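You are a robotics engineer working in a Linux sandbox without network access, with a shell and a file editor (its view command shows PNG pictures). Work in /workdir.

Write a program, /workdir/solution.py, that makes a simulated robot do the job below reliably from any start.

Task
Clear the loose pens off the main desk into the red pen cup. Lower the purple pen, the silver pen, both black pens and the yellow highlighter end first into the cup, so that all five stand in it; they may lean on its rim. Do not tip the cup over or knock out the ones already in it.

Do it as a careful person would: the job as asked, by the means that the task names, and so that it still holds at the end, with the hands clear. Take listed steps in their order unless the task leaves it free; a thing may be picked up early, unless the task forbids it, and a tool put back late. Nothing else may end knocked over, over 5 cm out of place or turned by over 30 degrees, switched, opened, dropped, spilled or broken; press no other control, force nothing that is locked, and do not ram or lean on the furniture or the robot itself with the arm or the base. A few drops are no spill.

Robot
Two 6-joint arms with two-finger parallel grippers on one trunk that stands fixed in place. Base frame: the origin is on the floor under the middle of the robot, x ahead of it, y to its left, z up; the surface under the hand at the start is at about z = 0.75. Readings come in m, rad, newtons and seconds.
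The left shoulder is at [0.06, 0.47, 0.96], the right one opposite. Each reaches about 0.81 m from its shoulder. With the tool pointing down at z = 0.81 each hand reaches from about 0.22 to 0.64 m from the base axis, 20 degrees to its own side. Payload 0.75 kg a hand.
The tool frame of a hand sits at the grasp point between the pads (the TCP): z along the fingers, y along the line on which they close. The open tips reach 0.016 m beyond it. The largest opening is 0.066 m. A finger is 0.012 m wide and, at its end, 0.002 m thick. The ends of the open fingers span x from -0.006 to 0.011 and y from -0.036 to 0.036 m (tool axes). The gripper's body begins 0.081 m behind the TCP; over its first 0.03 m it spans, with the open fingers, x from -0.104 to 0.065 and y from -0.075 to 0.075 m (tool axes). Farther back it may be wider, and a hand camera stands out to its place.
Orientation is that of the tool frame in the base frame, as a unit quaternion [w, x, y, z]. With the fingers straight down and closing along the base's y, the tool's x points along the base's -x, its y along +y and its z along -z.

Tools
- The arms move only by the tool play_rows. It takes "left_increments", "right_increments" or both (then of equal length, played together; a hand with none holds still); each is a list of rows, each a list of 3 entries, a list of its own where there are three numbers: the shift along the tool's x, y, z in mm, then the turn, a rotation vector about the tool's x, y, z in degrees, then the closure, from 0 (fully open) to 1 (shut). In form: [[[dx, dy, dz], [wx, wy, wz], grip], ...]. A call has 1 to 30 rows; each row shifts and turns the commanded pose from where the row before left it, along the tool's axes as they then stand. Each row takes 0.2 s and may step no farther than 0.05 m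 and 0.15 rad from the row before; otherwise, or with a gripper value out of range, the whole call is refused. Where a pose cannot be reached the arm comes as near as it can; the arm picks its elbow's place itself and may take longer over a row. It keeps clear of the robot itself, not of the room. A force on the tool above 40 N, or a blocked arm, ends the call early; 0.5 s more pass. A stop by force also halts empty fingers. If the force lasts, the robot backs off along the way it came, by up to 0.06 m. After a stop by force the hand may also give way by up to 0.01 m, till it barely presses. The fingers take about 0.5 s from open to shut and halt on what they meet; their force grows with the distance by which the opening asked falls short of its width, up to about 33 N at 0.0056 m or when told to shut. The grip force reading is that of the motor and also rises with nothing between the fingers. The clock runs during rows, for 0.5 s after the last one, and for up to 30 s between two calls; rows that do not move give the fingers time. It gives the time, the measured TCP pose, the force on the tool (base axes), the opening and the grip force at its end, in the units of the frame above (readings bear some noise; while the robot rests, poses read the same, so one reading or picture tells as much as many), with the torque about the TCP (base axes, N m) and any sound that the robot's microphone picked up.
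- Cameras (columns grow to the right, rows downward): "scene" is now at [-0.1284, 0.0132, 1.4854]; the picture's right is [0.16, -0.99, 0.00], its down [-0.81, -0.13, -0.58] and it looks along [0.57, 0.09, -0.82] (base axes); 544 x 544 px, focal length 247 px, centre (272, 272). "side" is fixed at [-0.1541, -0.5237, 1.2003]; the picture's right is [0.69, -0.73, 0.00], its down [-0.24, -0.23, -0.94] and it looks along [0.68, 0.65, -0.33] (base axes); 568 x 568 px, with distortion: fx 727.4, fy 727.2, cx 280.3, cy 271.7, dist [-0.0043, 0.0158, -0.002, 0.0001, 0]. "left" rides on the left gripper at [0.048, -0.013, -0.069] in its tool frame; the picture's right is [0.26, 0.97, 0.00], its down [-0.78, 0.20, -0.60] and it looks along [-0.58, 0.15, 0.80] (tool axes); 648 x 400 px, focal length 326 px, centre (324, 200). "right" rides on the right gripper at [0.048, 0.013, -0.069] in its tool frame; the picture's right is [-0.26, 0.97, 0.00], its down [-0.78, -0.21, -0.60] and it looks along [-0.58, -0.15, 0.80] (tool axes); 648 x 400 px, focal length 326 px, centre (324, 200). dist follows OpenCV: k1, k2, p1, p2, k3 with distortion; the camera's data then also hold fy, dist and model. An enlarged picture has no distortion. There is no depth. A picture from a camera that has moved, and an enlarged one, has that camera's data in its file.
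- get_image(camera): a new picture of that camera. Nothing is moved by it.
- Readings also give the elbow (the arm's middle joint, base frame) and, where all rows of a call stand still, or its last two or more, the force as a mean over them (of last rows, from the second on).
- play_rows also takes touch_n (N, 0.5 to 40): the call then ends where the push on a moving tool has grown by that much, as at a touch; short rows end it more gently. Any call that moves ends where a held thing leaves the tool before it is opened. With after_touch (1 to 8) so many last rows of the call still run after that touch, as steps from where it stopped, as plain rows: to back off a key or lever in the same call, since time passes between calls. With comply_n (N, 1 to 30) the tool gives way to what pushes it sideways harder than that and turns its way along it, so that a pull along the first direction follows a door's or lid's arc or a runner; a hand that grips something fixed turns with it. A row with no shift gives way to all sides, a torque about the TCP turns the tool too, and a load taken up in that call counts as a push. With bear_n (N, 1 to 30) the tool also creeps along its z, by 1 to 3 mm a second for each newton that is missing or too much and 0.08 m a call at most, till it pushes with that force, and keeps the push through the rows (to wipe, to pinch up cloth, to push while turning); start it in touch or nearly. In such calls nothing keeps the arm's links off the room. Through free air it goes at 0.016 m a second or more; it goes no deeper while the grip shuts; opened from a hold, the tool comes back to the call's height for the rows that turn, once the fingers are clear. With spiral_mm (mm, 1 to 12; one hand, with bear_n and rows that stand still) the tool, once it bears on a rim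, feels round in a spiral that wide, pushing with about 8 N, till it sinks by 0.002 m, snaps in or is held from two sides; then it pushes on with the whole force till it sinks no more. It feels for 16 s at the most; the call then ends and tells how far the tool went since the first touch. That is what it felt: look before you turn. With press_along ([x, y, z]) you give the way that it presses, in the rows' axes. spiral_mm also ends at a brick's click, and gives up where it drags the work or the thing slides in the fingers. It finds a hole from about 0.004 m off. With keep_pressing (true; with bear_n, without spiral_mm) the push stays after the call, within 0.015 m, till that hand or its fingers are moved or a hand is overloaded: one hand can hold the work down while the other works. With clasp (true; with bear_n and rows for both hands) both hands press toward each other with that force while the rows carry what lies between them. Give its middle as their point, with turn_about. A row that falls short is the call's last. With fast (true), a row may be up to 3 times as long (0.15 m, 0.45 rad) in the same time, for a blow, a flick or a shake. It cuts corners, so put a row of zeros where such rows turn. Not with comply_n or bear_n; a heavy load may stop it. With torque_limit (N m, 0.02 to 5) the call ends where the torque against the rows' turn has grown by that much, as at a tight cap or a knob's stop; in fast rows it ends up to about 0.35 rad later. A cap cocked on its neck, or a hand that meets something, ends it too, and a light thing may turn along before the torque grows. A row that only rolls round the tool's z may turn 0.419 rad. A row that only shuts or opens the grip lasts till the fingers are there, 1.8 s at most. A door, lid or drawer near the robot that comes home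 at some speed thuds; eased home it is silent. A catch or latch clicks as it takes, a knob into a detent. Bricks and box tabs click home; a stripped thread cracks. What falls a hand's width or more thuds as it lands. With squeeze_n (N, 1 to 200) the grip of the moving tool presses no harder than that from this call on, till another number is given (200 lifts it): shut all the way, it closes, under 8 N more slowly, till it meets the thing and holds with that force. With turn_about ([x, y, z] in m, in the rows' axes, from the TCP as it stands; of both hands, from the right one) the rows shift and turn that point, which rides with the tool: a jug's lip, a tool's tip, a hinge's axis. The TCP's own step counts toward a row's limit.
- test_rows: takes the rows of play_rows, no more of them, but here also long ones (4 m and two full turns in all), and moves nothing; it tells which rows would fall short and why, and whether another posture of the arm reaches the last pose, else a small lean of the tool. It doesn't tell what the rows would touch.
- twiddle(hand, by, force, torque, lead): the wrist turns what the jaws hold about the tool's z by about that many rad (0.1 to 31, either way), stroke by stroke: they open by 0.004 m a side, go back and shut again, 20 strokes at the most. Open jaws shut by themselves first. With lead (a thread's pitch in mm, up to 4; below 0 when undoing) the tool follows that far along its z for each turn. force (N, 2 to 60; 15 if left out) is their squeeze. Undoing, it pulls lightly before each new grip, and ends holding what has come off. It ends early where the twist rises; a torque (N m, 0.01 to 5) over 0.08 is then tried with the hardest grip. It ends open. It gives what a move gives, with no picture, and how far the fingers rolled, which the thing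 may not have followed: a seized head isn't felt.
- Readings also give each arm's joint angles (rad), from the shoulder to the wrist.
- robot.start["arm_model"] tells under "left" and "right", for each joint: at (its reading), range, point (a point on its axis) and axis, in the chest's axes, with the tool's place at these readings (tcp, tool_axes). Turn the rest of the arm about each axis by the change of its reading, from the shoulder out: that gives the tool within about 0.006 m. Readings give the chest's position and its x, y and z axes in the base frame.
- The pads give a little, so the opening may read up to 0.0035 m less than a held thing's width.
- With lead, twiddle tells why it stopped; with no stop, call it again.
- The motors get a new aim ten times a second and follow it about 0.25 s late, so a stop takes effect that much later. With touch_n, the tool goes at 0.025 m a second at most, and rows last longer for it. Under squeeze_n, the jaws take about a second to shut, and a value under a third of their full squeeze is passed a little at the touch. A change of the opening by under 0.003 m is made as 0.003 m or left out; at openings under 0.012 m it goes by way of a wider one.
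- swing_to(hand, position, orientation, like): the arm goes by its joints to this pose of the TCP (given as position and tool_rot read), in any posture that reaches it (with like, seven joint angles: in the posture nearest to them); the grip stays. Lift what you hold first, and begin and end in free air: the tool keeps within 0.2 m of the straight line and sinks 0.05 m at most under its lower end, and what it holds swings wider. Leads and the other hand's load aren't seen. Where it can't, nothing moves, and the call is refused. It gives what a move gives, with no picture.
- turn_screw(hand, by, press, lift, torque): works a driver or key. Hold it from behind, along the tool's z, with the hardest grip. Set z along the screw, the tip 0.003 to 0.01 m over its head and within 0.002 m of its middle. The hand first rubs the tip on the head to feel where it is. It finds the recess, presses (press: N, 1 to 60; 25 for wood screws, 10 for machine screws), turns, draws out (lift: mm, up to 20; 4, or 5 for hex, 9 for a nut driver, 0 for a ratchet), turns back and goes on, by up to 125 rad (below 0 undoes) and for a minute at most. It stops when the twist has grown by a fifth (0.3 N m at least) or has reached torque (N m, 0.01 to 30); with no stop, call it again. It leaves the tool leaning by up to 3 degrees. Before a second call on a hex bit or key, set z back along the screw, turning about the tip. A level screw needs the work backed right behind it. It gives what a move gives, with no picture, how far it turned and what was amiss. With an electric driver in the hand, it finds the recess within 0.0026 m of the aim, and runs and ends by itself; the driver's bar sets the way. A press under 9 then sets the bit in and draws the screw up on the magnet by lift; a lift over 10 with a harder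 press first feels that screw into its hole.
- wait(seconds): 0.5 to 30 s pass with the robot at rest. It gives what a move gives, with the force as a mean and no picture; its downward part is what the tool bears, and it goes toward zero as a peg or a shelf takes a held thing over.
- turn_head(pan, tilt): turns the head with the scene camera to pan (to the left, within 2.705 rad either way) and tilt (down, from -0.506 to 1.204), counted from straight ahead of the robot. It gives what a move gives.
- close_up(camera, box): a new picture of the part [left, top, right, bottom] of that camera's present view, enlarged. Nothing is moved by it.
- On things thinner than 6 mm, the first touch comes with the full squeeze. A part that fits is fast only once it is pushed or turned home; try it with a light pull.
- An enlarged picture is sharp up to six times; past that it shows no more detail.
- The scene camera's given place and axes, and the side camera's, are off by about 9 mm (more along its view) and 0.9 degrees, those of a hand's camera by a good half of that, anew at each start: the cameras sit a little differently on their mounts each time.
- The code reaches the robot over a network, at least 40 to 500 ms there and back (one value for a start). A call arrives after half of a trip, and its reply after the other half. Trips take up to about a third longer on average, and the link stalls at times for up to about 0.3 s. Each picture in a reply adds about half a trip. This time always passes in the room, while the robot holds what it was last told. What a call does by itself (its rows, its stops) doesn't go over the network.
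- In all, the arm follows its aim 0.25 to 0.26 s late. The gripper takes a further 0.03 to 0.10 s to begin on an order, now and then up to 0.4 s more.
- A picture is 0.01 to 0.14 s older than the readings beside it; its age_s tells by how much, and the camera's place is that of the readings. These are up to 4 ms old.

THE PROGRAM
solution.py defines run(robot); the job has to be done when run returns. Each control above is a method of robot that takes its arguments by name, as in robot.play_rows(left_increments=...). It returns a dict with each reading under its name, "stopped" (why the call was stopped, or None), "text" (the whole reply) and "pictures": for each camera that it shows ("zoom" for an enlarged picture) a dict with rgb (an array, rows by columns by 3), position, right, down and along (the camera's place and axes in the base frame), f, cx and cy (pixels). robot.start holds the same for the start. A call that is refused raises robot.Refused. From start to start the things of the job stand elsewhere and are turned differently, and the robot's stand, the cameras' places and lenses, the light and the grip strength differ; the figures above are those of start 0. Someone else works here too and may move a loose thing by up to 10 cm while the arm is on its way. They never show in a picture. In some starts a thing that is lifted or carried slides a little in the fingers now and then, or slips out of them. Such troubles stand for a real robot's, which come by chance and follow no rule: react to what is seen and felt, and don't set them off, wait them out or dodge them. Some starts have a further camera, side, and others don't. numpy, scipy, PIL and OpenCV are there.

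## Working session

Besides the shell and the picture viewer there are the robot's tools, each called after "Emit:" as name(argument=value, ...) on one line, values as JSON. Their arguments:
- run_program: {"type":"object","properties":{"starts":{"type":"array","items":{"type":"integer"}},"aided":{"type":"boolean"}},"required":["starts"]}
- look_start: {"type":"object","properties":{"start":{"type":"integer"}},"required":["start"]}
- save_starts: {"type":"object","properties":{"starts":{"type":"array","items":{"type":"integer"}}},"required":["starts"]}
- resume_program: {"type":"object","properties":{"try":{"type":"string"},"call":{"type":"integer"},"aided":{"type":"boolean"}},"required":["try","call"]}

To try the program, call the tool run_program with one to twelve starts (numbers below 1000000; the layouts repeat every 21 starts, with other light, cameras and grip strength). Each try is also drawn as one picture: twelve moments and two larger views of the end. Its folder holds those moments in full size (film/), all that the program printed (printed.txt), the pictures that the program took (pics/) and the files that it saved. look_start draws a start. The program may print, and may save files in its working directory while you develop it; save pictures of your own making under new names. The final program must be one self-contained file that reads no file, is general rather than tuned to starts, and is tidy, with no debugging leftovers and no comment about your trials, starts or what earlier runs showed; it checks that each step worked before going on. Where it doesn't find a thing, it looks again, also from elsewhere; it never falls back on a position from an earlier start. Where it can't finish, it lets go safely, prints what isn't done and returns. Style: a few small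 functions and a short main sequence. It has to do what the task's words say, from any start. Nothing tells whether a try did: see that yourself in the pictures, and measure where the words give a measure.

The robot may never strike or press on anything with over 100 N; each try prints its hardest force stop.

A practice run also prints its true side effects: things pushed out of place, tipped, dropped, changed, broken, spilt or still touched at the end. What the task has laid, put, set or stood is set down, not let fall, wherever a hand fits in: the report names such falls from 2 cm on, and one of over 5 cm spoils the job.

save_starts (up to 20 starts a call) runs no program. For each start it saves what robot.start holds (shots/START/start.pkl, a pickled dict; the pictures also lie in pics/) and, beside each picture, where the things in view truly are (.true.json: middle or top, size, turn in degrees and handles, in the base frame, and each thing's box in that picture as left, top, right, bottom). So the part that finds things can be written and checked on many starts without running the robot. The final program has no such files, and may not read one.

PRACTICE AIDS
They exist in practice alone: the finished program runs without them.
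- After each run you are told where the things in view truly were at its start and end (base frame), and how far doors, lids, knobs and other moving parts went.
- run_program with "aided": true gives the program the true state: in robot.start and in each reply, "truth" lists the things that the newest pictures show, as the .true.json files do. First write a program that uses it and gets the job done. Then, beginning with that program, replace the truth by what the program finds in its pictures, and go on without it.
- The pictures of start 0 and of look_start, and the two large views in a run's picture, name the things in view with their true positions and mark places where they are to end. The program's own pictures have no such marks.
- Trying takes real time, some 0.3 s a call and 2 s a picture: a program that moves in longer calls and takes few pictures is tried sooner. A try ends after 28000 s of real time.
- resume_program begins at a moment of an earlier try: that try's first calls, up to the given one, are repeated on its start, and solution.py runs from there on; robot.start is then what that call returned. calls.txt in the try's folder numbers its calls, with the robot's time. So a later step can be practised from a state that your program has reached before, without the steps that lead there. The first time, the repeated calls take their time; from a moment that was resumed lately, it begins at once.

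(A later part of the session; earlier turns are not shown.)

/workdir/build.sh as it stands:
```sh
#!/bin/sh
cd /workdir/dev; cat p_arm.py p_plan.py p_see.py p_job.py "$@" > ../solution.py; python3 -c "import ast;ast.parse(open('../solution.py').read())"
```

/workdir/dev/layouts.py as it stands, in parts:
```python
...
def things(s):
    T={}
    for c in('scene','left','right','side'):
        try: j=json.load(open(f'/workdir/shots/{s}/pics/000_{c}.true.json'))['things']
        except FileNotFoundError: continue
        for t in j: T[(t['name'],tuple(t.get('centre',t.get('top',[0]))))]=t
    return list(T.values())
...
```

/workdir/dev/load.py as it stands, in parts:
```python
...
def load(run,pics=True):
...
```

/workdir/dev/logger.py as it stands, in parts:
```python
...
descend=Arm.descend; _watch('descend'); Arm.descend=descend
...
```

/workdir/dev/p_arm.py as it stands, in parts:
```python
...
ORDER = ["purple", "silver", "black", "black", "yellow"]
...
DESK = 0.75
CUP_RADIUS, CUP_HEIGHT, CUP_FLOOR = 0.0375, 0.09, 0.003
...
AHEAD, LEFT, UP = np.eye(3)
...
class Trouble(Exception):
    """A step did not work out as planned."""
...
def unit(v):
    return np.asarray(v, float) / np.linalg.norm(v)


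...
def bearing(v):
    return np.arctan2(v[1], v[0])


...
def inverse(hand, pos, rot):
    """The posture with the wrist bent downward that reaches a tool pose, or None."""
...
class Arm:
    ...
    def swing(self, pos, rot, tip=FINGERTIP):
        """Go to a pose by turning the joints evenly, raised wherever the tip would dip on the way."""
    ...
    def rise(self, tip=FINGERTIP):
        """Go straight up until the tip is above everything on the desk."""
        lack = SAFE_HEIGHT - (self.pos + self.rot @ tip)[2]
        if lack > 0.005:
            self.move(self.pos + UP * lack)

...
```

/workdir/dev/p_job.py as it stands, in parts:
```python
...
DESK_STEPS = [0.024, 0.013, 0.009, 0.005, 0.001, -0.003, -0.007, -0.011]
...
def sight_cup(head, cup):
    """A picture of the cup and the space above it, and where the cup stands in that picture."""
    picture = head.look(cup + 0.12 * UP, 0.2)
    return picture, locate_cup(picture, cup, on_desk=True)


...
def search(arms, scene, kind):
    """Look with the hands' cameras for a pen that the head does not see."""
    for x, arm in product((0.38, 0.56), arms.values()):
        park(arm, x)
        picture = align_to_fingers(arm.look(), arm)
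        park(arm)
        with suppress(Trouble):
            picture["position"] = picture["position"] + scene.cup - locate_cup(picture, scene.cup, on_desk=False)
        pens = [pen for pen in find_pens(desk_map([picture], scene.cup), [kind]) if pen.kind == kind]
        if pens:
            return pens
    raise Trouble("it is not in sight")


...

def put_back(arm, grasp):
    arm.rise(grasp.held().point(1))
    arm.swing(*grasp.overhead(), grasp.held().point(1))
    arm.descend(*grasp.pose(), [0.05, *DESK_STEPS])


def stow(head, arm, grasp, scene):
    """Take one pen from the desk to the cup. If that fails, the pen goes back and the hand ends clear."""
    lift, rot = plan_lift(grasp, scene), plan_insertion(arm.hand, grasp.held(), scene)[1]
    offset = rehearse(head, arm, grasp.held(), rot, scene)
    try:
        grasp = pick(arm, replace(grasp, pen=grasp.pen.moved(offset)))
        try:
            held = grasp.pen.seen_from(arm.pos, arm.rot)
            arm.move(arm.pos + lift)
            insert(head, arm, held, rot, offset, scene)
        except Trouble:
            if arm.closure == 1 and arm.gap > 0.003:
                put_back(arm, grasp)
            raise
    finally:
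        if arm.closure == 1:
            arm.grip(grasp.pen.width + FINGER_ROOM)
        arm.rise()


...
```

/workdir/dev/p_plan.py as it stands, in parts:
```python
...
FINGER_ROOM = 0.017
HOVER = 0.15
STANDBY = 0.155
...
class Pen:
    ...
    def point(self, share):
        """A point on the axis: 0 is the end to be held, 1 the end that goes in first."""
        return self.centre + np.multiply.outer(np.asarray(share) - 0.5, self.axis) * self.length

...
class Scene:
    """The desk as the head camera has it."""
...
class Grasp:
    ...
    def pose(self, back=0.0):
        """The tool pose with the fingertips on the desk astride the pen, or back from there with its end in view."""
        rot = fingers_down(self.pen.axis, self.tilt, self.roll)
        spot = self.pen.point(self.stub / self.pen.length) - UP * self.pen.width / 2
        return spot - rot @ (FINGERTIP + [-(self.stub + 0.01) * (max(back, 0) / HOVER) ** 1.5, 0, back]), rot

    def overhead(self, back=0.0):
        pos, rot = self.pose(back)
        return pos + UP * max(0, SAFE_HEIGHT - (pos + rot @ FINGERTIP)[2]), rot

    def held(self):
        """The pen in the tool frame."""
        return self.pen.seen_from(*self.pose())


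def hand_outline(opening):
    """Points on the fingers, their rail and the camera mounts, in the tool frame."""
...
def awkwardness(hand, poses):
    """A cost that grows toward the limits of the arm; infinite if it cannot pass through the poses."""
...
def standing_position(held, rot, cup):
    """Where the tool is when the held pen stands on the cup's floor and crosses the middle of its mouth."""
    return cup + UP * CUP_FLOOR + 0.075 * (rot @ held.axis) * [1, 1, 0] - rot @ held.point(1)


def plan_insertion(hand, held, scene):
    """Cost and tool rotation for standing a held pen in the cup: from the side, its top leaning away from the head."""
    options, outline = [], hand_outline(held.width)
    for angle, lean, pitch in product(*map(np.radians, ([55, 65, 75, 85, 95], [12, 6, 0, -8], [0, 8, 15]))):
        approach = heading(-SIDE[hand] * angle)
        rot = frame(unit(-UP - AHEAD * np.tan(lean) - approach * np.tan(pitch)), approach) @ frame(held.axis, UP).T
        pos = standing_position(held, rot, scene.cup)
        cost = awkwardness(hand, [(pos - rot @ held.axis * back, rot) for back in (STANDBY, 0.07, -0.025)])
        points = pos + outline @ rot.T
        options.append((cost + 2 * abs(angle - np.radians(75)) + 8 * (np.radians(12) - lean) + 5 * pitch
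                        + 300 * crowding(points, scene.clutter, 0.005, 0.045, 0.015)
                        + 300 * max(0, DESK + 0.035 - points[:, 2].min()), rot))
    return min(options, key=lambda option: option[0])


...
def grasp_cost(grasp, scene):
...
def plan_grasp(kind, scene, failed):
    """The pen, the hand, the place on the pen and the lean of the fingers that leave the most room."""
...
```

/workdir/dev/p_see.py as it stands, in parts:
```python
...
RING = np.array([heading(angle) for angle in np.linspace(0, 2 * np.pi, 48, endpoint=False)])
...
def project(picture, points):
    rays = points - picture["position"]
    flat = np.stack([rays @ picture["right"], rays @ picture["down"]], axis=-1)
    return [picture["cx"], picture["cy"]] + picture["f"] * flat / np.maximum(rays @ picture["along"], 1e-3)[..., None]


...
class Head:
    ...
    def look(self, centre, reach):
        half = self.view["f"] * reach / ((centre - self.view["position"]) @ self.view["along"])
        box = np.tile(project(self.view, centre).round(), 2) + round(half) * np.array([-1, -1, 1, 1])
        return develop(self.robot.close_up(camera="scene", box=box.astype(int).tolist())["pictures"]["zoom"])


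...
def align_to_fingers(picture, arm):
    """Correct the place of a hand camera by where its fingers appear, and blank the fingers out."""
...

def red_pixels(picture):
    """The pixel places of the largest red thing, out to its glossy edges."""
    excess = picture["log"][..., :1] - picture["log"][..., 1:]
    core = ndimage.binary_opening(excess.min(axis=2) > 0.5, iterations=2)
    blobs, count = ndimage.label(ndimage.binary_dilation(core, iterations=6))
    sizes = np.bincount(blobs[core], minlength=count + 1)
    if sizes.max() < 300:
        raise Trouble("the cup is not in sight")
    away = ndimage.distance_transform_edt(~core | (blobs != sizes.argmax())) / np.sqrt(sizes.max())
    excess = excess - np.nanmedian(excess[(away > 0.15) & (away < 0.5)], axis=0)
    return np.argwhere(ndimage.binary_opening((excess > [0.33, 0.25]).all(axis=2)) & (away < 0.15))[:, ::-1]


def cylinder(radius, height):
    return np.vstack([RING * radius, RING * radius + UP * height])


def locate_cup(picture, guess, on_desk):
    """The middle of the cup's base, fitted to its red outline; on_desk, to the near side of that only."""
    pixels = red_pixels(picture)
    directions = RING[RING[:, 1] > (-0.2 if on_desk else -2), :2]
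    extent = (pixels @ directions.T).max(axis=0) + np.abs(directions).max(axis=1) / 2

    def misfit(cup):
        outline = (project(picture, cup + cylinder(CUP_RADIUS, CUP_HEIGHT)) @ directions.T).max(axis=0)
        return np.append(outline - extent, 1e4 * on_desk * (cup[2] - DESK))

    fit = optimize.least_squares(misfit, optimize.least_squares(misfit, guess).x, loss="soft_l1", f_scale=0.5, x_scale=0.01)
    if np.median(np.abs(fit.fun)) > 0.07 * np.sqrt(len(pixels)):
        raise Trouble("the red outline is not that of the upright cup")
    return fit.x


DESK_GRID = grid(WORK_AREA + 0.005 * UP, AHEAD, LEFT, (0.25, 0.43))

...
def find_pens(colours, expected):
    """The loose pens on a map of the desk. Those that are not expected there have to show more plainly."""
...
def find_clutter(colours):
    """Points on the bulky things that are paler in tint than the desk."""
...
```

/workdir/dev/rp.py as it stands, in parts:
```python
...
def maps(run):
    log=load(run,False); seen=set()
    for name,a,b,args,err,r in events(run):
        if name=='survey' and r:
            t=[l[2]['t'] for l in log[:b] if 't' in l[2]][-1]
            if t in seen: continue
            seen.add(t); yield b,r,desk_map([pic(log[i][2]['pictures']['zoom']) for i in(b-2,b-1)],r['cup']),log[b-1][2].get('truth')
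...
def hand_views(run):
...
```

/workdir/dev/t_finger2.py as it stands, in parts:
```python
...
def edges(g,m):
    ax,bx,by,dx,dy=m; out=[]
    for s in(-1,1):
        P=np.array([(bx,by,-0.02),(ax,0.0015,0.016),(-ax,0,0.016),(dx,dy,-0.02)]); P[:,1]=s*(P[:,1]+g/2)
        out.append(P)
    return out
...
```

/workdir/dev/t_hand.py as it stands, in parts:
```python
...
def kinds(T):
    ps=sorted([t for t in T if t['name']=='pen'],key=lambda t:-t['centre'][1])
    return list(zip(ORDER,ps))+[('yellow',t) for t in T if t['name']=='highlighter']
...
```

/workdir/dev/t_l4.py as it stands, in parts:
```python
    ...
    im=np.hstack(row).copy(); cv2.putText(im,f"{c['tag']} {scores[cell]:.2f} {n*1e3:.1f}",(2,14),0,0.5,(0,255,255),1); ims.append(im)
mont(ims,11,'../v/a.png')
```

```bash
cd /workdir/dev; python3 - <<'E'
p='p_see.py'; s=open(p).read()
old=s[s.index('def red_pixels'):s.index('def cylinder')]
new='''def red_pixels(picture, radius):
    """The pixel places of the reddest spot of this radius, out to its glossy edges."""
    excess = picture["log"][..., :1] - picture["log"][..., 1:]
    core = ndimage.binary_opening(excess.min(axis=2) > 0.5, iterations=2)
    middle = np.unravel_index(cv2.GaussianBlur(np.float32(core), (0, 0), radius).argmax(), core.shape)
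    core &= np.linalg.norm(np.indices(core.shape).T - middle, axis=2).T < 2.4 * radius
    if core.sum() < 0.4 * radius ** 2:
        raise Trouble("the cup is not in sight")
    away = ndimage.distance_transform_edt(~core) / radius
    excess = excess - np.nanmedian(excess[(away > 0.3) & (away < 1)], axis=0)
    return np.argwhere(ndimage.binary_opening((excess > [0.33, 0.25]).all(axis=2)) & (away < 0.3))[:, ::-1]


'''
s=s.replace(old,new)
s=s.replace('''    pixels = red_pixels(picture)
''','''    radius = picture["f"] * CUP_RADIUS / ((guess + UP * CUP_HEIGHT / 2 - picture["position"]) @ picture["along"])
    pixels = red_pixels(picture, radius)
''')
s=s.replace("> 0.07 * np.sqrt(len(pixels)):","> 0.12 * radius:")
open(p,'w').write(s)
E
cd ..; ./build.sh logger.py; cd dev; head -20 t_ev.py; cat > t_c4.py <<'E'
from rp import *
import t_ev,os
rows=[]
def fit(p,guess,on_desk):
    radius = p["f"] * CUP_RADIUS / ((guess + UP * CUP_HEIGHT / 2 - p["position"]) @ p["along"])
    px=red_pixels(p,radius)
    directions = RING[RING[:, 1] > (-0.2 if on_desk else -2), :2]
    extent = (px @ directions.T).max(axis=0) + np.abs(directions).max(axis=1) / 2
    def misfit(cup):
        return np.append((project(p, cup + cylinder(CUP_RADIUS, CUP_HEIGHT)) @ directions.T).max(axis=0) - extent, 1e4 * on_desk * (cup[2] - DESK))
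    f = optimize.least_squares(misfit, optimize.least_squares(misfit, guess).x, loss="soft_l1", f_scale=0.5, x_scale=0.01)
    return f.x,np.median(np.abs(f.fun))/radius,len(px)/radius**2
for run in sorted(sum((glob.glob(a) for a in sys.argv[1:]),[])):
    log=load(run,False); out={}
    truth={}; k=-1; last=None
    for i,(name,kw,r,n) in enumerate(log):
        c=[t['centre'] for t in r.get('truth',[]) if t['name']=='pen cup']
        if c and r['pictures']: last=np.array([*c[0][:2],DESK])
        if i: k+=len(r['pictures'])
        truth[k]=last
    for k,tag,p,arm,ev in hand_views(run):
        if tag=='rehearse':
            try: x,q,a=fit(p,truth[k],False); out.setdefault(arm.hand,[]).append([k,*((x-truth[k])*1e3),q,a])
            except Trouble as e: print(run,k,e)
    for h,v in out.items():
        v=np.array(v); d=np.abs(v[:,1:4]-np.median(v[:,1:4],0))
        print(run[-12:],h[0],len(v),'med',np.median(v[:,1:4],0).round(),'dev',d.max(0).round(),'at',int(v[d[:,:2].max(1).argmax(),0]),'q',v[:,4].max().round(3),'area',v[:,5].min().round(1))
E
time python3 t_c4.py '../runs/01[456]_*'
```

```text
from t_hand import *
exec(open('/workdir/dev/p_job.py').read())
import pickle
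def events(run): return pickle.load(open(run+'/events.pkl','rb'))
def P(d): return Pen(d['kind'],d['centre'],d['axis'])
014_start108 l 2 med [ 1. -3. -8.] dev [0. 1. 1.] at 5 q 0.008 area 3.0
014_start108 r 7 med [-11.   3. -15.] dev [4. 6. 5.] at 31 q 0.033 area 2.4
014_start114 l 4 med [3. 1. 1.] dev [2. 2. 5.] at 5 q 0.04 area 4.1
014_start114 r 8 med [  2.   8. -16.] dev [ 3.  6. 11.] at 65 q 0.047 area 2.5
014_start118 l 4 med [ -6.  -1. -21.] dev [3. 2. 4.] at 21 q 0.019 area 3.2
014_start118 r 6 med [ -8.   7. -13.] dev [3. 3. 7.] at 33 q 0.046 area 2.8
014_start119 l 4 med [8. 1. 2.] dev [1. 1. 2.] at 21 q 0.015 area 3.3
014_start119 r 6 med [  2.   6. -12.] dev [4. 4. 6.] at 33 q 0.045 area 2.7
014_start121 l 8 med [ 7. -6. -4.] dev [3. 1. 2.] at 5 q 0.021 area 2.9
014_start121 r 3 med [ 2. -1.  1.] dev [2. 1. 5.] at 70 q 0.037 area 3.1
014_start123 l 4 med [ -2.  -8. -16.] dev [1. 2. 2.] at 7 q 0.031 area 3.3
014_start123 r 3 med [-0.  5. -3.] dev [1. 1. 1.] at 39 q 0.035 area 3.0
015_start107 l 6 med [ -3. -12.  -0.] dev [2. 3. 3.] at 23 q 0.044 area 2.9
015_start107 r 10 med [-16.   3. -12.] dev [4. 4. 3.] at 105 q 0.033 area 2.5
015_start109 l 4 med [ -1. -16. -23.] dev [3. 3. 6.] at 7 q 0.039 area 2.5
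015_start109 r 7 med [  7.   1. -13.] dev [ 5. 14. 23.] at 64 q 0.058 area 2.6
015_start115 l 10 med [-5. -4. -9.] dev [ 2. 11.  9.] at 5 q 0.046 area 2.7
015_start115 r 8 med [ -2.   9. -15.] dev [2. 7. 9.] at 95 q 0.051 area 2.7
015_start116 l 2 med [ 0. -2.  1.] dev [1. 2. 1.] at 5 q 0.026 area 3.0
015_start116 r 4 med [  4.   8. -12.] dev [2. 6. 4.] at 29 q 0.041 area 2.5
015_start120 l 10 med [  6. -10. -11.] dev [1. 3. 3.] at 5 q 0.024 area 2.9
015_start120 r 11 med [-13.  11. -22.] dev [ 4.  9. 11.] at 122 q 0.069 area 2.4
015_start124 l 2 med [ 8. -2. -6.] dev [2. 1. 2.] at 17 q 0.033 area 4.1
015_start124 r 7 med [ -6.  12. -18.] dev [1. 7. 9.] at 65 q 0.052 area 2.7
015_start125 l 4 med [ -3. -11. -24.] dev [2. 3. 5.] at 21 q 0.041 area 2.6
015_start125 r 7 med [ -9.  14. -28.] dev [3. 6. 7.] at 92 q 0.042 area 2.3
015_start142 l 4 med [ 7. -0.  6.] dev [1. 1. 0.] at 21 q 0.02 area 3.1
015_start142 r 6 med [ 2.  7. -7.] dev [3. 4. 6.] at 49 q 0.035 area 2.9
016_start126 l 5 med [-10.  -9.  -5.] dev [3. 2. 2.] at 74 q 0.043 area 2.1
016_start126 r 7 med [ -8.   6. -14.] dev [3. 2. 2.] at 69 q 0.032 area 2.4
016_start128 l 4 med [-1. -5.  5.] dev [1. 7. 8.] at 5 q 0.053 area 3.3
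016_start128 r 18 med [-15.   8. -17.] dev [ 2. 11.  8.] at 47 q 0.036 area 2.3
016_start130 l 5 med [ 1.  3. -4.] dev [2. 6. 9.] at 33 q 0.047 area 3.0
016_start130 r 8 med [  4.   2. -13.] dev [3. 4. 8.] at 73 q 0.034 area 2.8
016_start136 l 1 med [ -3.  -7. -11.] dev [0. 0. 0.] at 5 q 0.025 area 3.8
016_start136 r 7 med [-3.  4. -5.] dev [1. 1. 2.] at 77 q 0.027 area 2.8
016_start141 l 2 med [ 3. -6. -8.] dev [1. 1. 0.] at 5 q 0.013 area 3.1
016_start141 r 6 med [-13.  13. -18.] dev [1. 2. 4.] at 45 q 0.038 area 2.4
016_start145 l 20 med [  9.  -5. -11.] dev [4. 8. 7.] at 7 q 0.049 area 2.7
016_start145 r 14 med [ -2.   6. -10.] dev [2. 4. 8.] at 100 q 0.027 area 2.5
016_start146 l 4 med [ -0.  -7. -19.] dev [1. 3. 3.] at 5 q 0.026 area 3.1
016_start146 r 3 med [ -6.  12. -28.] dev [1. 6. 7.] at 57 q 0.052 area 2.0
016_start163 l 9 med [ 5. -6. -8.] dev [ 6. 18. 30.] at 35 q 0.069 area 2.2
016_start163 r 6 med [ 2.  4. -4.] dev [3. 5. 9.] at 81 q 0.051 area 2.8
real	0m34.344s
user	0m53.357s
sys	0m1.301s
```

```bash
cd /workdir/dev; cat > t_c3.py <<'E'
from rp import *
ims=[]
for run,ks in(('016_start163',(35,37,39)),('015_start109',(64,)),('015_start115',(5,)),('016_start128',(47,80)),('015_start120',(122,)),('016_start146',(57,))):
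    log=load('../runs/'+run,False); cup=np.array([*[t['centre'] for t in log[0][2]['truth'] if t['name']=='pen cup'][0][:2],DESK])
    for k,tag,p,arm,ev in hand_views('../runs/'+run):
        if k in ks:
            im=p['rgb'][...,::-1].copy()
            try:
                radius = p["f"] * CUP_RADIUS / ((cup + UP * CUP_HEIGHT / 2 - p["position"]) @ p["along"])
                px=red_pixels(p,radius); m=np.zeros(im.shape[:2],np.uint8); m[px[:,1],px[:,0]]=1
                cv2.drawContours(im,cv2.findContours(m,cv2.RETR_LIST,cv2.CHAIN_APPROX_NONE)[0],-1,(0,255,0),1)
                c=locate_cup(p,cup,False); print(run,k,((c-cup)*1e3).round())
                for u,v in project(p,c+cylinder(CUP_RADIUS,CUP_HEIGHT)): cv2.circle(im,(int(u),int(v)),1,(0,255,255),-1)
            except Trouble as e: print(e)
            cv2.putText(im,f'{run[-3:]} {k}',(5,20),0,0.7,(0,255,0),2); ims.append(im)
ims+=[ims[0]*0]*9
cv2.imwrite('../v/a.png',np.vstack([np.hstack(ims[i:i+3]) for i in(0,3,6)]))
E
python3 t_c3.py; grep -n "offset" ../runs/016_start163/dbg.txt
```

```text
016_start163 35 [  2. -24. -38.]
016_start163 37 [ 5. -3. -4.]
016_start163 39 [ 5. -6. -8.]
015_start109 64 [ 19.  10. -36.]
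015_start115 5 [ -3. -15. -17.]
016_start128 47 [ -2.  16. -22.]
016_start128 80 [ -1.   4. -14.]
015_start120 122 [-16.  20. -30.]
016_start146 57 [ -5.   6. -20.]
3:   lift [76, 40]   offset [27, -23, 0] p9
8:   lift [74, 0]   offset [25, -25, 0] p23
14:   lift [0, 80]   offset [25, -25, 0] p39
20:   lift [118, 0]   offset [17, -9, 0] p53
26:   lift [58, 0]   offset [22, -12, 0] p67
32:   lift [64, -40]   offset [19, -9, 0] p81
```

View /workdir/v/a.png

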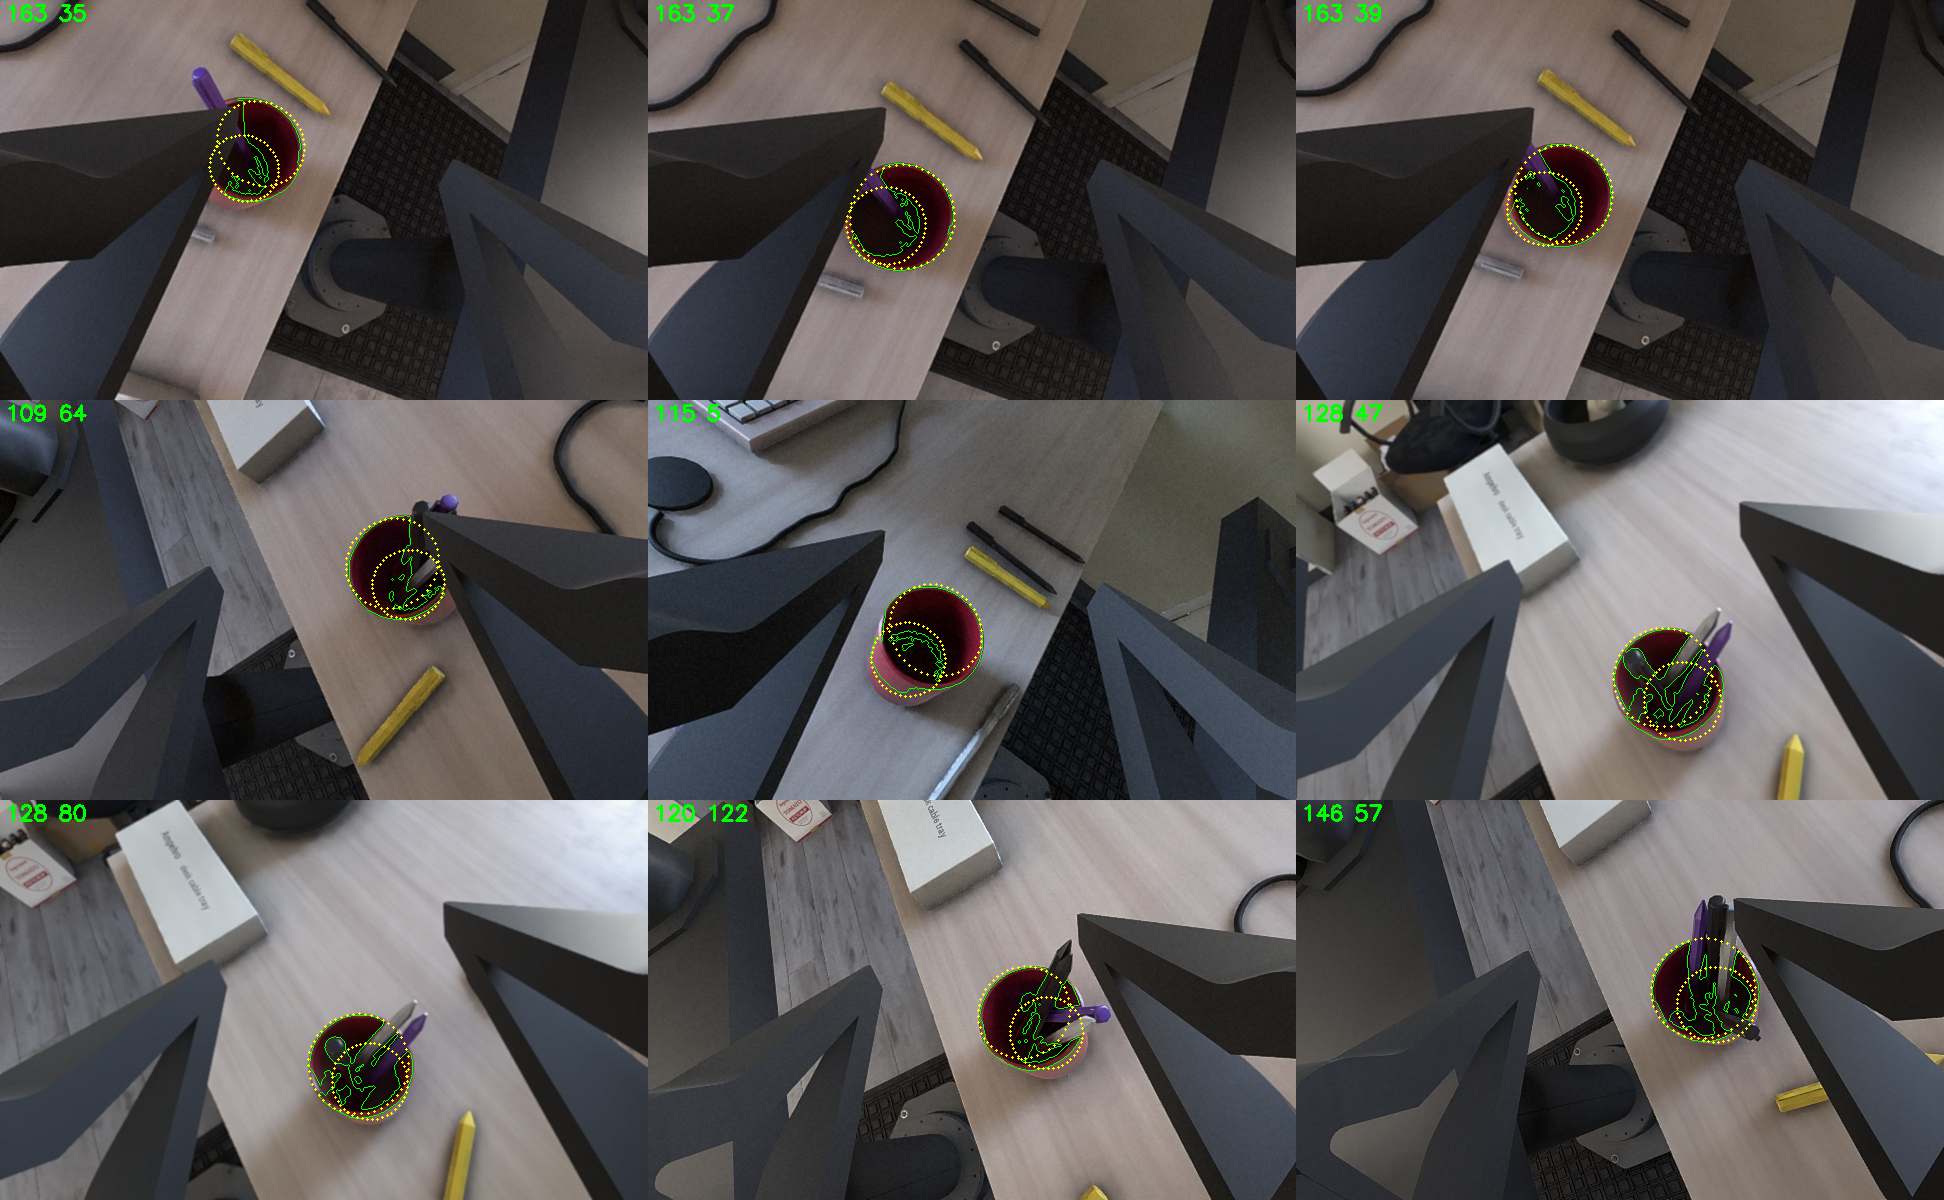

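```bash
cd /workdir/dev; cat > t_c5.py <<'E'
from rp import *
import os
if not os.path.exists('/tmp/hcups.pkl'):
  D=[]
  for run in sorted(glob.glob('../runs/01[3456]_*')):
    log=load(run,False); truth={}; k=-1; last=None
    for i,(name,kw,r,n) in enumerate(log):
        c=[t['centre'] for t in r.get('truth',[]) if t['name']=='pen cup']
        if c and r['pictures']: last=np.array([*c[0][:2],DESK])
        if i: k+=len(r['pictures'])
        truth[k]=last
    for k,tag,p,arm,ev in hand_views(run):
        if tag=='rehearse':
            radius = p["f"] * CUP_RADIUS / ((truth[k] + UP * CUP_HEIGHT / 2 - p["position"]) @ p["along"]); px=red_pixels(p,radius)
            D.append((run[-12:]+arm.hand[0],k,{a:b for a,b in p.items() if a not in('rgb','log')},(px@RING[:,:2].T).max(0)+np.abs(RING[:,:2]).max(1)/2,radius,truth[k]))
  pickle.dump(D,open('/tmp/hcups.pkl','wb'))
D=pickle.load(open('/tmp/hcups.pkl','rb'))
def fit(p,ext,radius,guess,m,w,loss,z0=0):
    top,base=[(project(p,guess+RING*CUP_RADIUS+UP*h)@RING[:,:2].T).max(0) for h in(CUP_HEIGHT,0)]; use=top>base-m*radius
    def mis(c): return np.append(((project(p,c+cylinder(CUP_RADIUS,CUP_HEIGHT))@RING[:,:2].T).max(0)-ext)[use],w*(c[2]-DESK-z0))
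    f=optimize.least_squares(mis,optimize.least_squares(mis,guess).x,loss=loss,f_scale=0.5,x_scale=0.01)
    return f.x,np.median(np.abs(f.fun))/radius
for m,w,loss in((9,0,'soft_l1'),(0,0,'soft_l1'),(0.15,0,'soft_l1'),(0,0,'cauchy'),(9,0,'cauchy'),(0,100,'soft_l1'),(0,300,'soft_l1'),(0,1e4,'soft_l1'),(9,1e4,'soft_l1')):
    E={};Q=[]
    for key,k,p,ext,radius,tc in D:
        c,q=fit(p,ext,radius,tc,m,w,loss); E.setdefault(key,[]).append(c-tc); Q.append(q)
    e=np.vstack([np.array(v)-np.median(v,axis=0) for v in E.values()])*1e3
    M={h:np.array([np.median(v,axis=0) for k,v in E.items() if k[-1]==h])*1e3 for h in'lr'}
    print(m,w,loss,len(e),'dev',np.percentile(np.abs(e),[95,100],axis=0).round().T.tolist(),'q',np.percentile(Q,[50,100]).round(3),*[(h,v.mean(0).round().tolist(),v.std(0).round().tolist()) for h,v in M.items()])
E
python3 t_c5.py
```

```text
9 0 soft_l1 351 dev [[3.0, 7.0], [8.0, 18.0], [9.0, 30.0]] q [0.025 0.069] ('l', [1.0, -5.0, -8.0], [5.0, 4.0, 9.0]) ('r', [-4.0, 6.0, -13.0], [7.0, 4.0, 7.0])
0 0 soft_l1 351 dev [[3.0, 10.0], [5.0, 24.0], [6.0, 30.0]] q [0.008 0.046] ('l', [2.0, 0.0, 1.0], [5.0, 4.0, 9.0]) ('r', [-3.0, 2.0, -4.0], [6.0, 3.0, 7.0])
0.15 0 soft_l1 351 dev [[3.0, 8.0], [5.0, 18.0], [6.0, 25.0]] q [0.01  0.057] ('l', [2.0, -0.0, -0.0], [5.0, 4.0, 9.0]) ('r', [-3.0, 3.0, -6.0], [7.0, 3.0, 7.0])
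0 0 cauchy 351 dev [[3.0, 7.0], [4.0, 20.0], [4.0, 35.0]] q [0.005 0.044] ('l', [2.0, 0.0, 1.0], [5.0, 4.0, 9.0]) ('r', [-3.0, 1.0, -2.0], [7.0, 3.0, 7.0])
9 0 cauchy 351 dev [[4.0, 6.0], [7.0, 20.0], [11.0, 41.0]] q [0.017 0.065] ('l', [1.0, -4.0, -7.0], [5.0, 5.0, 9.0]) ('r', [-3.0, 4.0, -7.0], [7.0, 4.0, 8.0])
0 100 soft_l1 351 dev [[3.0, 10.0], [5.0, 23.0], [6.0, 28.0]] q [0.008 0.047] ('l', [2.0, 0.0, 1.0], [5.0, 4.0, 9.0]) ('r', [-3.0, 2.0, -4.0], [6.0, 3.0, 7.0])
0 300 soft_l1 351 dev [[3.0, 10.0], [5.0, 22.0], [5.0, 26.0]] q [0.008 0.048] ('l', [2.0, 0.0, 1.0], [5.0, 4.0, 9.0]) ('r', [-3.0, 2.0, -4.0], [6.0, 3.0, 7.0])
0 10000.0 soft_l1 351 dev [[3.0, 7.0], [4.0, 12.0], [0.0, 0.0]] q [0.013 0.056] ('l', [2.0, -0.0, -0.0], [5.0, 4.0, 0.0]) ('r', [-2.0, -0.0, -0.0], [6.0, 2.0, 0.0])
9 10000.0 soft_l1 351 dev [[3.0, 8.0], [5.0, 11.0], [4.0, 9.0]] q [0.038 0.143] ('l', [2.0, -2.0, -1.0], [5.0, 3.0, 2.0]) ('r', [-3.0, 2.0, -1.0], [7.0, 3.0, 1.0])
```

```bash
cd /workdir/dev; cat > t_c6.py <<'E'
from rp import *
D=pickle.load(open('/tmp/hcups.pkl','rb'))
def fit(p,ext,radius,guess,m,loss):
    use=RING[:,:2]@unit(project(p,guess+UP*CUP_HEIGHT)-project(p,guess))>m
    def mis(c): return ((project(p,[*c,DESK]+cylinder(CUP_RADIUS,CUP_HEIGHT))@RING[:,:2].T).max(0)-ext)[use]
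    f=optimize.least_squares(mis,optimize.least_squares(mis,guess[:2]).x,loss=loss,f_scale=0.5,x_scale=0.01)
    return f.x,np.median(np.abs(f.fun))/radius
for m,loss in((-0.2,'soft_l1'),(-0.5,'soft_l1'),(-0.2,'cauchy'),(-0.2,'linear')):
    E={};Q=[]
    for key,k,p,ext,radius,tc in D:
        c,q=fit(p,ext,radius,tc+[0.015,-0.015,0],m,loss); E.setdefault(key,[]).append(c-tc[:2]); Q.append(q)
    e=np.vstack([np.array(v)-np.median(v,axis=0) for v in E.values()])*1e3
    M={h:np.array([np.median(v,axis=0) for k,v in E.items() if k[-1]==h])*1e3 for h in'lr'}
    print(m,loss,len(e),'dev',np.percentile(np.abs(e),[95,100],axis=0).round().T.tolist(),'q',np.percentile(Q,[50,100]).round(3),*[(h,v.mean(0).round().tolist(),v.std(0).round().tolist()) for h,v in M.items()])
E
python3 t_c6.py
```

```text
-0.2 soft_l1 351 dev [[3.0, 7.0], [4.0, 11.0]] q [0.01  0.039] ('l', [2.0, -0.0], [5.0, 4.0]) ('r', [-3.0, -0.0], [6.0, 2.0])
-0.5 soft_l1 351 dev [[3.0, 8.0], [4.0, 11.0]] q [0.014 0.059] ('l', [2.0, -0.0], [5.0, 4.0]) ('r', [-3.0, -0.0], [6.0, 2.0])
-0.2 cauchy 351 dev [[3.0, 6.0], [4.0, 12.0]] q [0.008 0.045] ('l', [2.0, -1.0], [5.0, 4.0]) ('r', [-2.0, -0.0], [7.0, 2.0])
-0.2 linear 351 dev [[3.0, 11.0], [4.0, 11.0]] q [0.015 0.103] ('l', [2.0, -0.0], [5.0, 4.0]) ('r', [-3.0, -0.0], [6.0, 2.0])
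```

```bash
cd /workdir/dev; python3 - <<'E'
p='p_see.py'; s=open(p).read()
old=s[s.index('def locate_cup'):s.index('DESK_GRID =')]
new='''def locate_cup(picture, guess, by_rim=False):
    """The middle of the cup's base, fitted to the lower half of its red outline or, from above, to its rim."""
    radius = picture["f"] * CUP_RADIUS / ((guess + UP * CUP_HEIGHT / 2 - picture["position"]) @ picture["along"])
    upward = unit(project(picture, guess + UP * CUP_HEIGHT) - project(picture, guess))
    directions = RING[RING[:, :2] @ (upward if by_rim else -upward) > -0.2, :2]
    extent = (red_pixels(picture, radius) @ directions.T).max(axis=0) + np.abs(directions).max(axis=1) / 2

    def misfit(place):
        return (project(picture, [*place, DESK] + cylinder(CUP_RADIUS, CUP_HEIGHT)) @ directions.T).max(axis=0) - extent

    rough = optimize.least_squares(misfit, guess[:2]).x
    fit = optimize.least_squares(misfit, rough, loss="soft_l1", f_scale=0.5, x_scale=0.01)
    if np.median(np.abs(fit.fun)) > 0.12 * radius:
        raise Trouble("the red outline is not that of the upright cup")
    return np.array([*fit.x, DESK])


'''
s=s.replace(old,new); open(p,'w').write(s)

p='p_job.py'; s=open(p).read()
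s=s.replace(', on_desk=True)',')').replace('on_desk=False','by_rim=True')
s=s.replace('''        seen = locate_cup(align_to_fingers(arm.look(), arm), scene.cup, by_rim=True)
        last, offset = offset, (seen - scene.cup) * [1, 1, 0]
''','''        last, offset = offset, locate_cup(align_to_fingers(arm.look(), arm), scene.cup, by_rim=True) - scene.cup
''')
old=s[s.index('def put_back'):s.index('def stow')]
new='''def put_back(arm, grasp):
    """Lay a held pen down where it came from, going on after a stop as long as the fingers still hold it."""
    for _ in range(4):
        with suppress(Trouble):
            if arm.closure == 1 and arm.gap > 0.003:
                arm.rise(grasp.held().point(1))
                arm.swing(*grasp.overhead(), grasp.held().point(1))
                arm.descend(*grasp.pose(), [0.05, *DESK_STEPS])
            return


'''
s=s.replace(old,new)
s=s.replace('''            if arm.closure == 1 and arm.gap > 0.003:
                put_back(arm, grasp)
            raise''','''            put_back(arm, grasp)
            raise''')
open(p,'w').write(s)

p='p_plan.py'; s=open(p).read()
s=s.replace('''    return 8 * np.maximum([0, 0.1, 0.33, 0.9, 0.2, 0.3] - room, 0).sum() + 8 * straight_wrist''','''    straight_elbow = max(0.0, 0.6 - room[2])
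    return 8 * np.maximum([0, 0.1, 0, 0.9, 0.2, 0.3] - room, 0).sum() + 8 * straight_wrist + 50 * straight_elbow ** 2''')
s=s.replace('''        cost = awkwardness(hand, [(pos - rot @ held.axis * back, rot) for back in (STANDBY, 0.07, -0.025)])
''','''        cost = awkwardness(hand, [(pos - rot @ held.axis * back + AHEAD * slack, rot)
                                  for back, slack in ((STANDBY, 0.03), (0.07, 0), (-0.025, 0))])
''')
s=s.replace('([55, 65, 75, 85, 95], [12, 6, 0, -8], [0, 8, 15])','([45, 55, 65, 75, 85, 95], [12, 6, 0, -8], [0, 8, 15])')
open(p,'w').write(s)
E
cd ..; ./build.sh logger.py; cd dev; cat > t_plan.py <<'E'
from t_ev import *
M=pickle.load(open('/tmp/maps.pkl','rb')); from layouts import things
def clear(points,spots,radius,height):
    if not len(spots): return 0.099
    out=spatial.distance.cdist(points[:,:2],np.asarray(spots)[:,:2]).min(axis=1)-radius; over=points[:,2]-DESK-height
    return np.where((out>0)&(over>0),np.hypot(out,over),np.maximum(out,over)).min()
for s in map(int,sys.argv[1:]):
    tag,c,K=M[s]
    t=time.time(); c=np.float32(c); pens=find_pens(c,ORDER); K=[Pen(*k) for k in K]; T=things(s)
    off=K[0].centre-kinds(T)[0][1]['centre']; cup=np.array([t['centre'] for t in T if t['name']=='pen cup'][0])+off; cup[2]=DESK
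    sc=Scene(cup,pens,find_clutter(c),None); out=[]
    for kind in ORDER:
        g=plan_grasp(kind,sc,[]); pos,rot=g.pose(); held=g.held(); ci,R=plan_insertion(g.hand,held,sc)
        outline=hand_outline(g.pen.width+FINGER_ROOM); pts=np.vstack([outline@rot.T+p for p in(pos,pos-0.025*rot[:,2],pos-0.08*rot[:,2])])
        c1=clear(pts,[sc.cup],CUP_RADIUS,CUP_HEIGHT); c2=clear(pts,sc.clutter,0,0.042); d=R@held.axis
        e=min(inverse(g.hand,*p)[2] for p in(g.pose(),g.overhead(),g.pose(HOVER))); ei=inverse(g.hand,standing_position(held,R,cup+0.03*AHEAD)-d*STANDBY,R)[2]
        out.append(f"{g.hand[0]} s{g.stub*1e3:.0f} t{np.degrees(g.tilt):.0f} r{np.degrees(g.roll):.0f} {min(c1,c2,.099)*1e3:.0f} e{e:.1f} c{grasp_cost(g,sc):.0f}+{ci:.0f} a{abs(np.degrees(bearing(R[:,2]))):.0f} l{-np.degrees(d[0]):.0f} e{ei:.1f}")
        sc.pens=[p for p in sc.pens if np.any(p.centre!=g.pen.centre)]
    print(s,' | '.join(out))
E
(python3 t_plan.py 0 1 2 3 4 5 6 7 8 9 10 > /tmp/a.txt & python3 t_plan.py 11 12 13 14 15 16 17 18 19 20 > /tmp/b.txt; wait); cat /tmp/a.txt /tmp/b.txt
```

```text
0 l s25 t30 r0 62 e1.4 c4+2 a65 l0 e0.9 | l s25 t30 r0 92 e1.5 c4+2 a65 l-0 e0.9 | r s25 t30 r0 99 e1.8 c4+4 a71 l-8 e0.7 | r s25 t30 r0 99 e1.5 c4+4 a71 l-8 e0.7 | l s19 t30 r0 67 e1.2 c4+2 a65 l-0 e0.9
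1 l s25 t30 r0 87 e1.7 c4+1 a73 l12 e0.8 | l s25 t30 r0 49 e1.4 c4+1 a73 l12 e0.8 | r s25 t30 r0 99 e1.7 c4+1 a79 l6 e0.8 | r s25 t38 r0 99 e2.2 c4+2 a75 l0 e0.9 | r s19 t20 r0 86 e1.6 c4+2 a70 l12 e1.0
2 l s25 t30 r0 20 e1.1 c4+1 a68 l6 e0.8 | l s25 t30 r0 83 e1.5 c4+1 a68 l6 e0.8 | r s25 t30 r0 99 e1.4 c4+2 a65 l-0 e0.9 | r s25 t30 r0 99 e1.3 c4+2 a65 l0 e0.9 | r s19 t30 r0 74 e1.3 c4+2 a65 l0 e0.9
3 l s25 t20 r7 15 e1.7 c6+0 a80 l12 e1.2 | l s25 t38 r0 18 e1.6 c5+0 a85 l12 e0.9 | r s25 t30 r0 43 e1.3 c4+1 a79 l6 e0.9 | r s25 t20 r0 99 e1.8 c5+0 a80 l12 e0.9 | r s19 t30 r13 23 e1.4 c7+1 a73 l12 e0.9
4 l s25 t20 r0 20 e1.2 c5+0 a80 l12 e1.1 | l s25 t30 r0 25 e1.1 c4+0 a82 l12 e0.9 | r s25 t30 r0 84 e1.9 c4+0 a82 l12 e1.1 | r s25 t10 r0 99 e2.0 c6+1 a81 l15 e1.0 | r s19 t30 r-7 79 e1.9 c4+0 a82 l12 e1.2
5 l s25 t30 r0 37 e1.7 c4+1 a68 l6 e0.9 | r s25 t30 r0 89 e0.9 c4+1 a79 l6 e0.9 | r s25 t30 r-7 99 e2.1 c5+1 a79 l6 e0.9 | r s25 t30 r0 99 e2.3 c4+1 a79 l6 e0.9 | r s19 t30 r0 99 e1.7 c3+0 a73 l12 e0.8
6 l s25 t20 r7 15 e1.3 c6+2 a67 l6 e0.8 | l s25 t30 r0 86 e1.1 c4+3 a65 l-0 e0.8 | r s25 t30 r0 99 e1.8 c4+2 a65 l0 e1.0 | r s25 t20 r0 99 e1.8 c5+1 a67 l6 e0.9 | r s19 t30 r0 94 e1.5 c4+2 a65 l-0 e1.0
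7 l s25 t30 r0 42 e1.9 c4+0 a82 l12 e1.2 | l s25 t30 r0 19 e1.5 c5+0 a82 l12 e1.2 | r s25 t30 r0 99 e1.8 c4+0 a82 l12 e1.3 | r s25 t30 r0 99 e1.6 c4+0 a82 l12 e1.3 | r s19 t20 r0 60 e1.9 c6+1 a82 l14 e1.3
8 l s25 t30 r-7 23 e1.6 c5+0 a82 l12 e1.1 | l s25 t30 r0 18 e1.8 c4+0 a82 l12 e1.1 | r s25 t30 r0 99 e1.8 c4+1 a73 l12 e0.9 | r s25 t30 r0 91 e1.5 c4+1 a73 l12 e0.9 | r s19 t30 r0 55 e1.5 c4+0 a82 l12 e0.8
9 l s25 t20 r0 35 e1.4 c5+0 a80 l12 e1.1 | l s25 t30 r0 75 e1.6 c4+0 a82 l12 e0.9 | r s25 t30 r0 99 e1.7 c4+0 a73 l12 e0.9 | r s25 t30 r0 99 e1.9 c4+0 a73 l12 e0.9 | r s19 t20 r0 68 e1.5 c4+2 a78 l8 e0.9
10 l s35 t20 r7 16 e1.3 c7+1 a70 l12 e1.2 | l s25 t30 r0 33 e1.4 c4+0 a82 l12 e0.8 | r s25 t30 r-7 99 e2.1 c5+0 a82 l12 e1.0 | r s25 t30 r0 99 e1.9 c6+0 a82 l12 e1.0 | r s19 t30 r0 90 e1.9 c4+0 a82 l12 e1.0
11 l s25 t30 r7 28 e0.8 c6+0 a82 l12 e1.1 | l s25 t30 r0 71 e1.7 c4+0 a82 l12 e1.2 | r s25 t38 r0 99 e2.2 c5+0 a85 l12 e0.9 | r s25 t30 r-7 99 e2.1 c5+0 a82 l12 e1.1 | r s19 t10 r-7 55 e0.7 c8+2 a81 l15 e1.1
12 l s25 t30 r0 50 e1.5 c4+3 a71 l-8 e0.9 | l s25 t30 r0 32 e1.0 c4+3 a71 l-8 e0.9 | r s25 t30 r0 99 e1.8 c4+4 a61 l-8 e0.9 | r s25 t30 r0 99 e1.6 c4+4 a61 l-8 e0.9 | r s19 t30 r0 63 e1.1 c4+4 a61 l-8 e0.9
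13 l s25 t20 r0 32 e1.7 c5+0 a80 l12 e1.0 | l s25 t30 r0 66 e1.6 c4+0 a73 l12 e0.9 | r s25 t30 r0 99 e2.2 c4+0 a82 l12 e0.9 | r s25 t30 r-7 99 e2.2 c6+0 a82 l12 e0.9 | r s19 t30 r0 52 e1.6 c4+0 a82 l12 e1.0
14 l s25 t30 r-7 77 e1.9 c6+1 a68 l6 e1.0 | l s25 t30 r0 90 e1.7 c4+1 a68 l6 e1.0 | r s25 t30 r0 99 e1.8 c4+3 a71 l-8 e0.9 | r s25 t30 r0 99 e2.1 c4+3 a71 l-8 e0.9 | r s19 t30 r0 99 e1.7 c3+3 a71 l-8 e1.0
15 l s25 t10 r13 17 e1.0 c9+1 a81 l15 e1.0 | l s25 t30 r0 39 e1.7 c4+0 a82 l12 e1.1 | r s25 t30 r0 99 e1.9 c4+1 a73 l12 e0.9 | r s25 t30 r0 76 e1.5 c4+1 a73 l12 e0.9 | r s19 t30 r0 57 e1.5 c4+1 a82 l12 e0.8
16 l s25 t30 r0 25 e1.7 c4+0 a82 l12 e1.2 | l s25 t38 r-13 7 e1.7 c32+0 a85 l12 e1.0 | r s25 t30 r0 99 e1.7 c4+2 a75 l-0 e1.0 | r s25 t20 r0 99 e1.8 c5+1 a70 l12 e0.9 | r s19 t30 r0 26 e1.1 c4+2 a79 l6 e0.8
17 l s25 t30 r0 47 e1.8 c4+2 a75 l-0 e0.8 | l s25 t30 r0 45 e1.5 c4+2 a75 l-0 e0.8 | r s25 t30 r0 99 e2.1 c4+1 a79 l6 e0.8 | r s25 t30 r0 99 e2.1 c4+1 a79 l6 e0.8 | l s19 t30 r7 31 e0.9 c5+2 a75 l-0 e0.8
18 l s45 t20 r0 16 e1.3 c7+2 a68 l9 e0.9 | l s25 t30 r0 29 e1.3 c5+1 a79 l6 e0.8 | r s25 t30 r0 99 e1.7 c4+1 a73 l12 e0.8 | r s25 t20 r0 99 e1.6 c5+0 a80 l12 e0.9 | r s19 t30 r0 86 e0.9 c4+0 a73 l12 e0.8
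19 l s25 t10 r-13 35 e1.0 c9+2 a59 l16 e0.8 | l s25 t30 r0 29 e0.9 c4+1 a68 l6 e0.8 | r s25 t30 r0 99 e1.5 c4+3 a71 l-8 e0.8 | r s25 t30 r0 99 e2.0 c4+3 a71 l-8 e0.8 | r s19 t30 r0 87 e1.2 c4+3 a71 l-8 e0.9
20 l s25 t30 r0 54 e1.9 c4+0 a82 l12 e1.0 | l s25 t30 r0 59 e1.5 c4+0 a82 l12 e1.0 | r s25 t30 r0 99 e1.7 c4+0 a82 l12 e1.3 | r s25 t30 r0 99 e2.1 c4+0 a82 l12 e1.3 | r s19 t38 r13 15 e1.8 c12+0 a85 l12 e1.2
```

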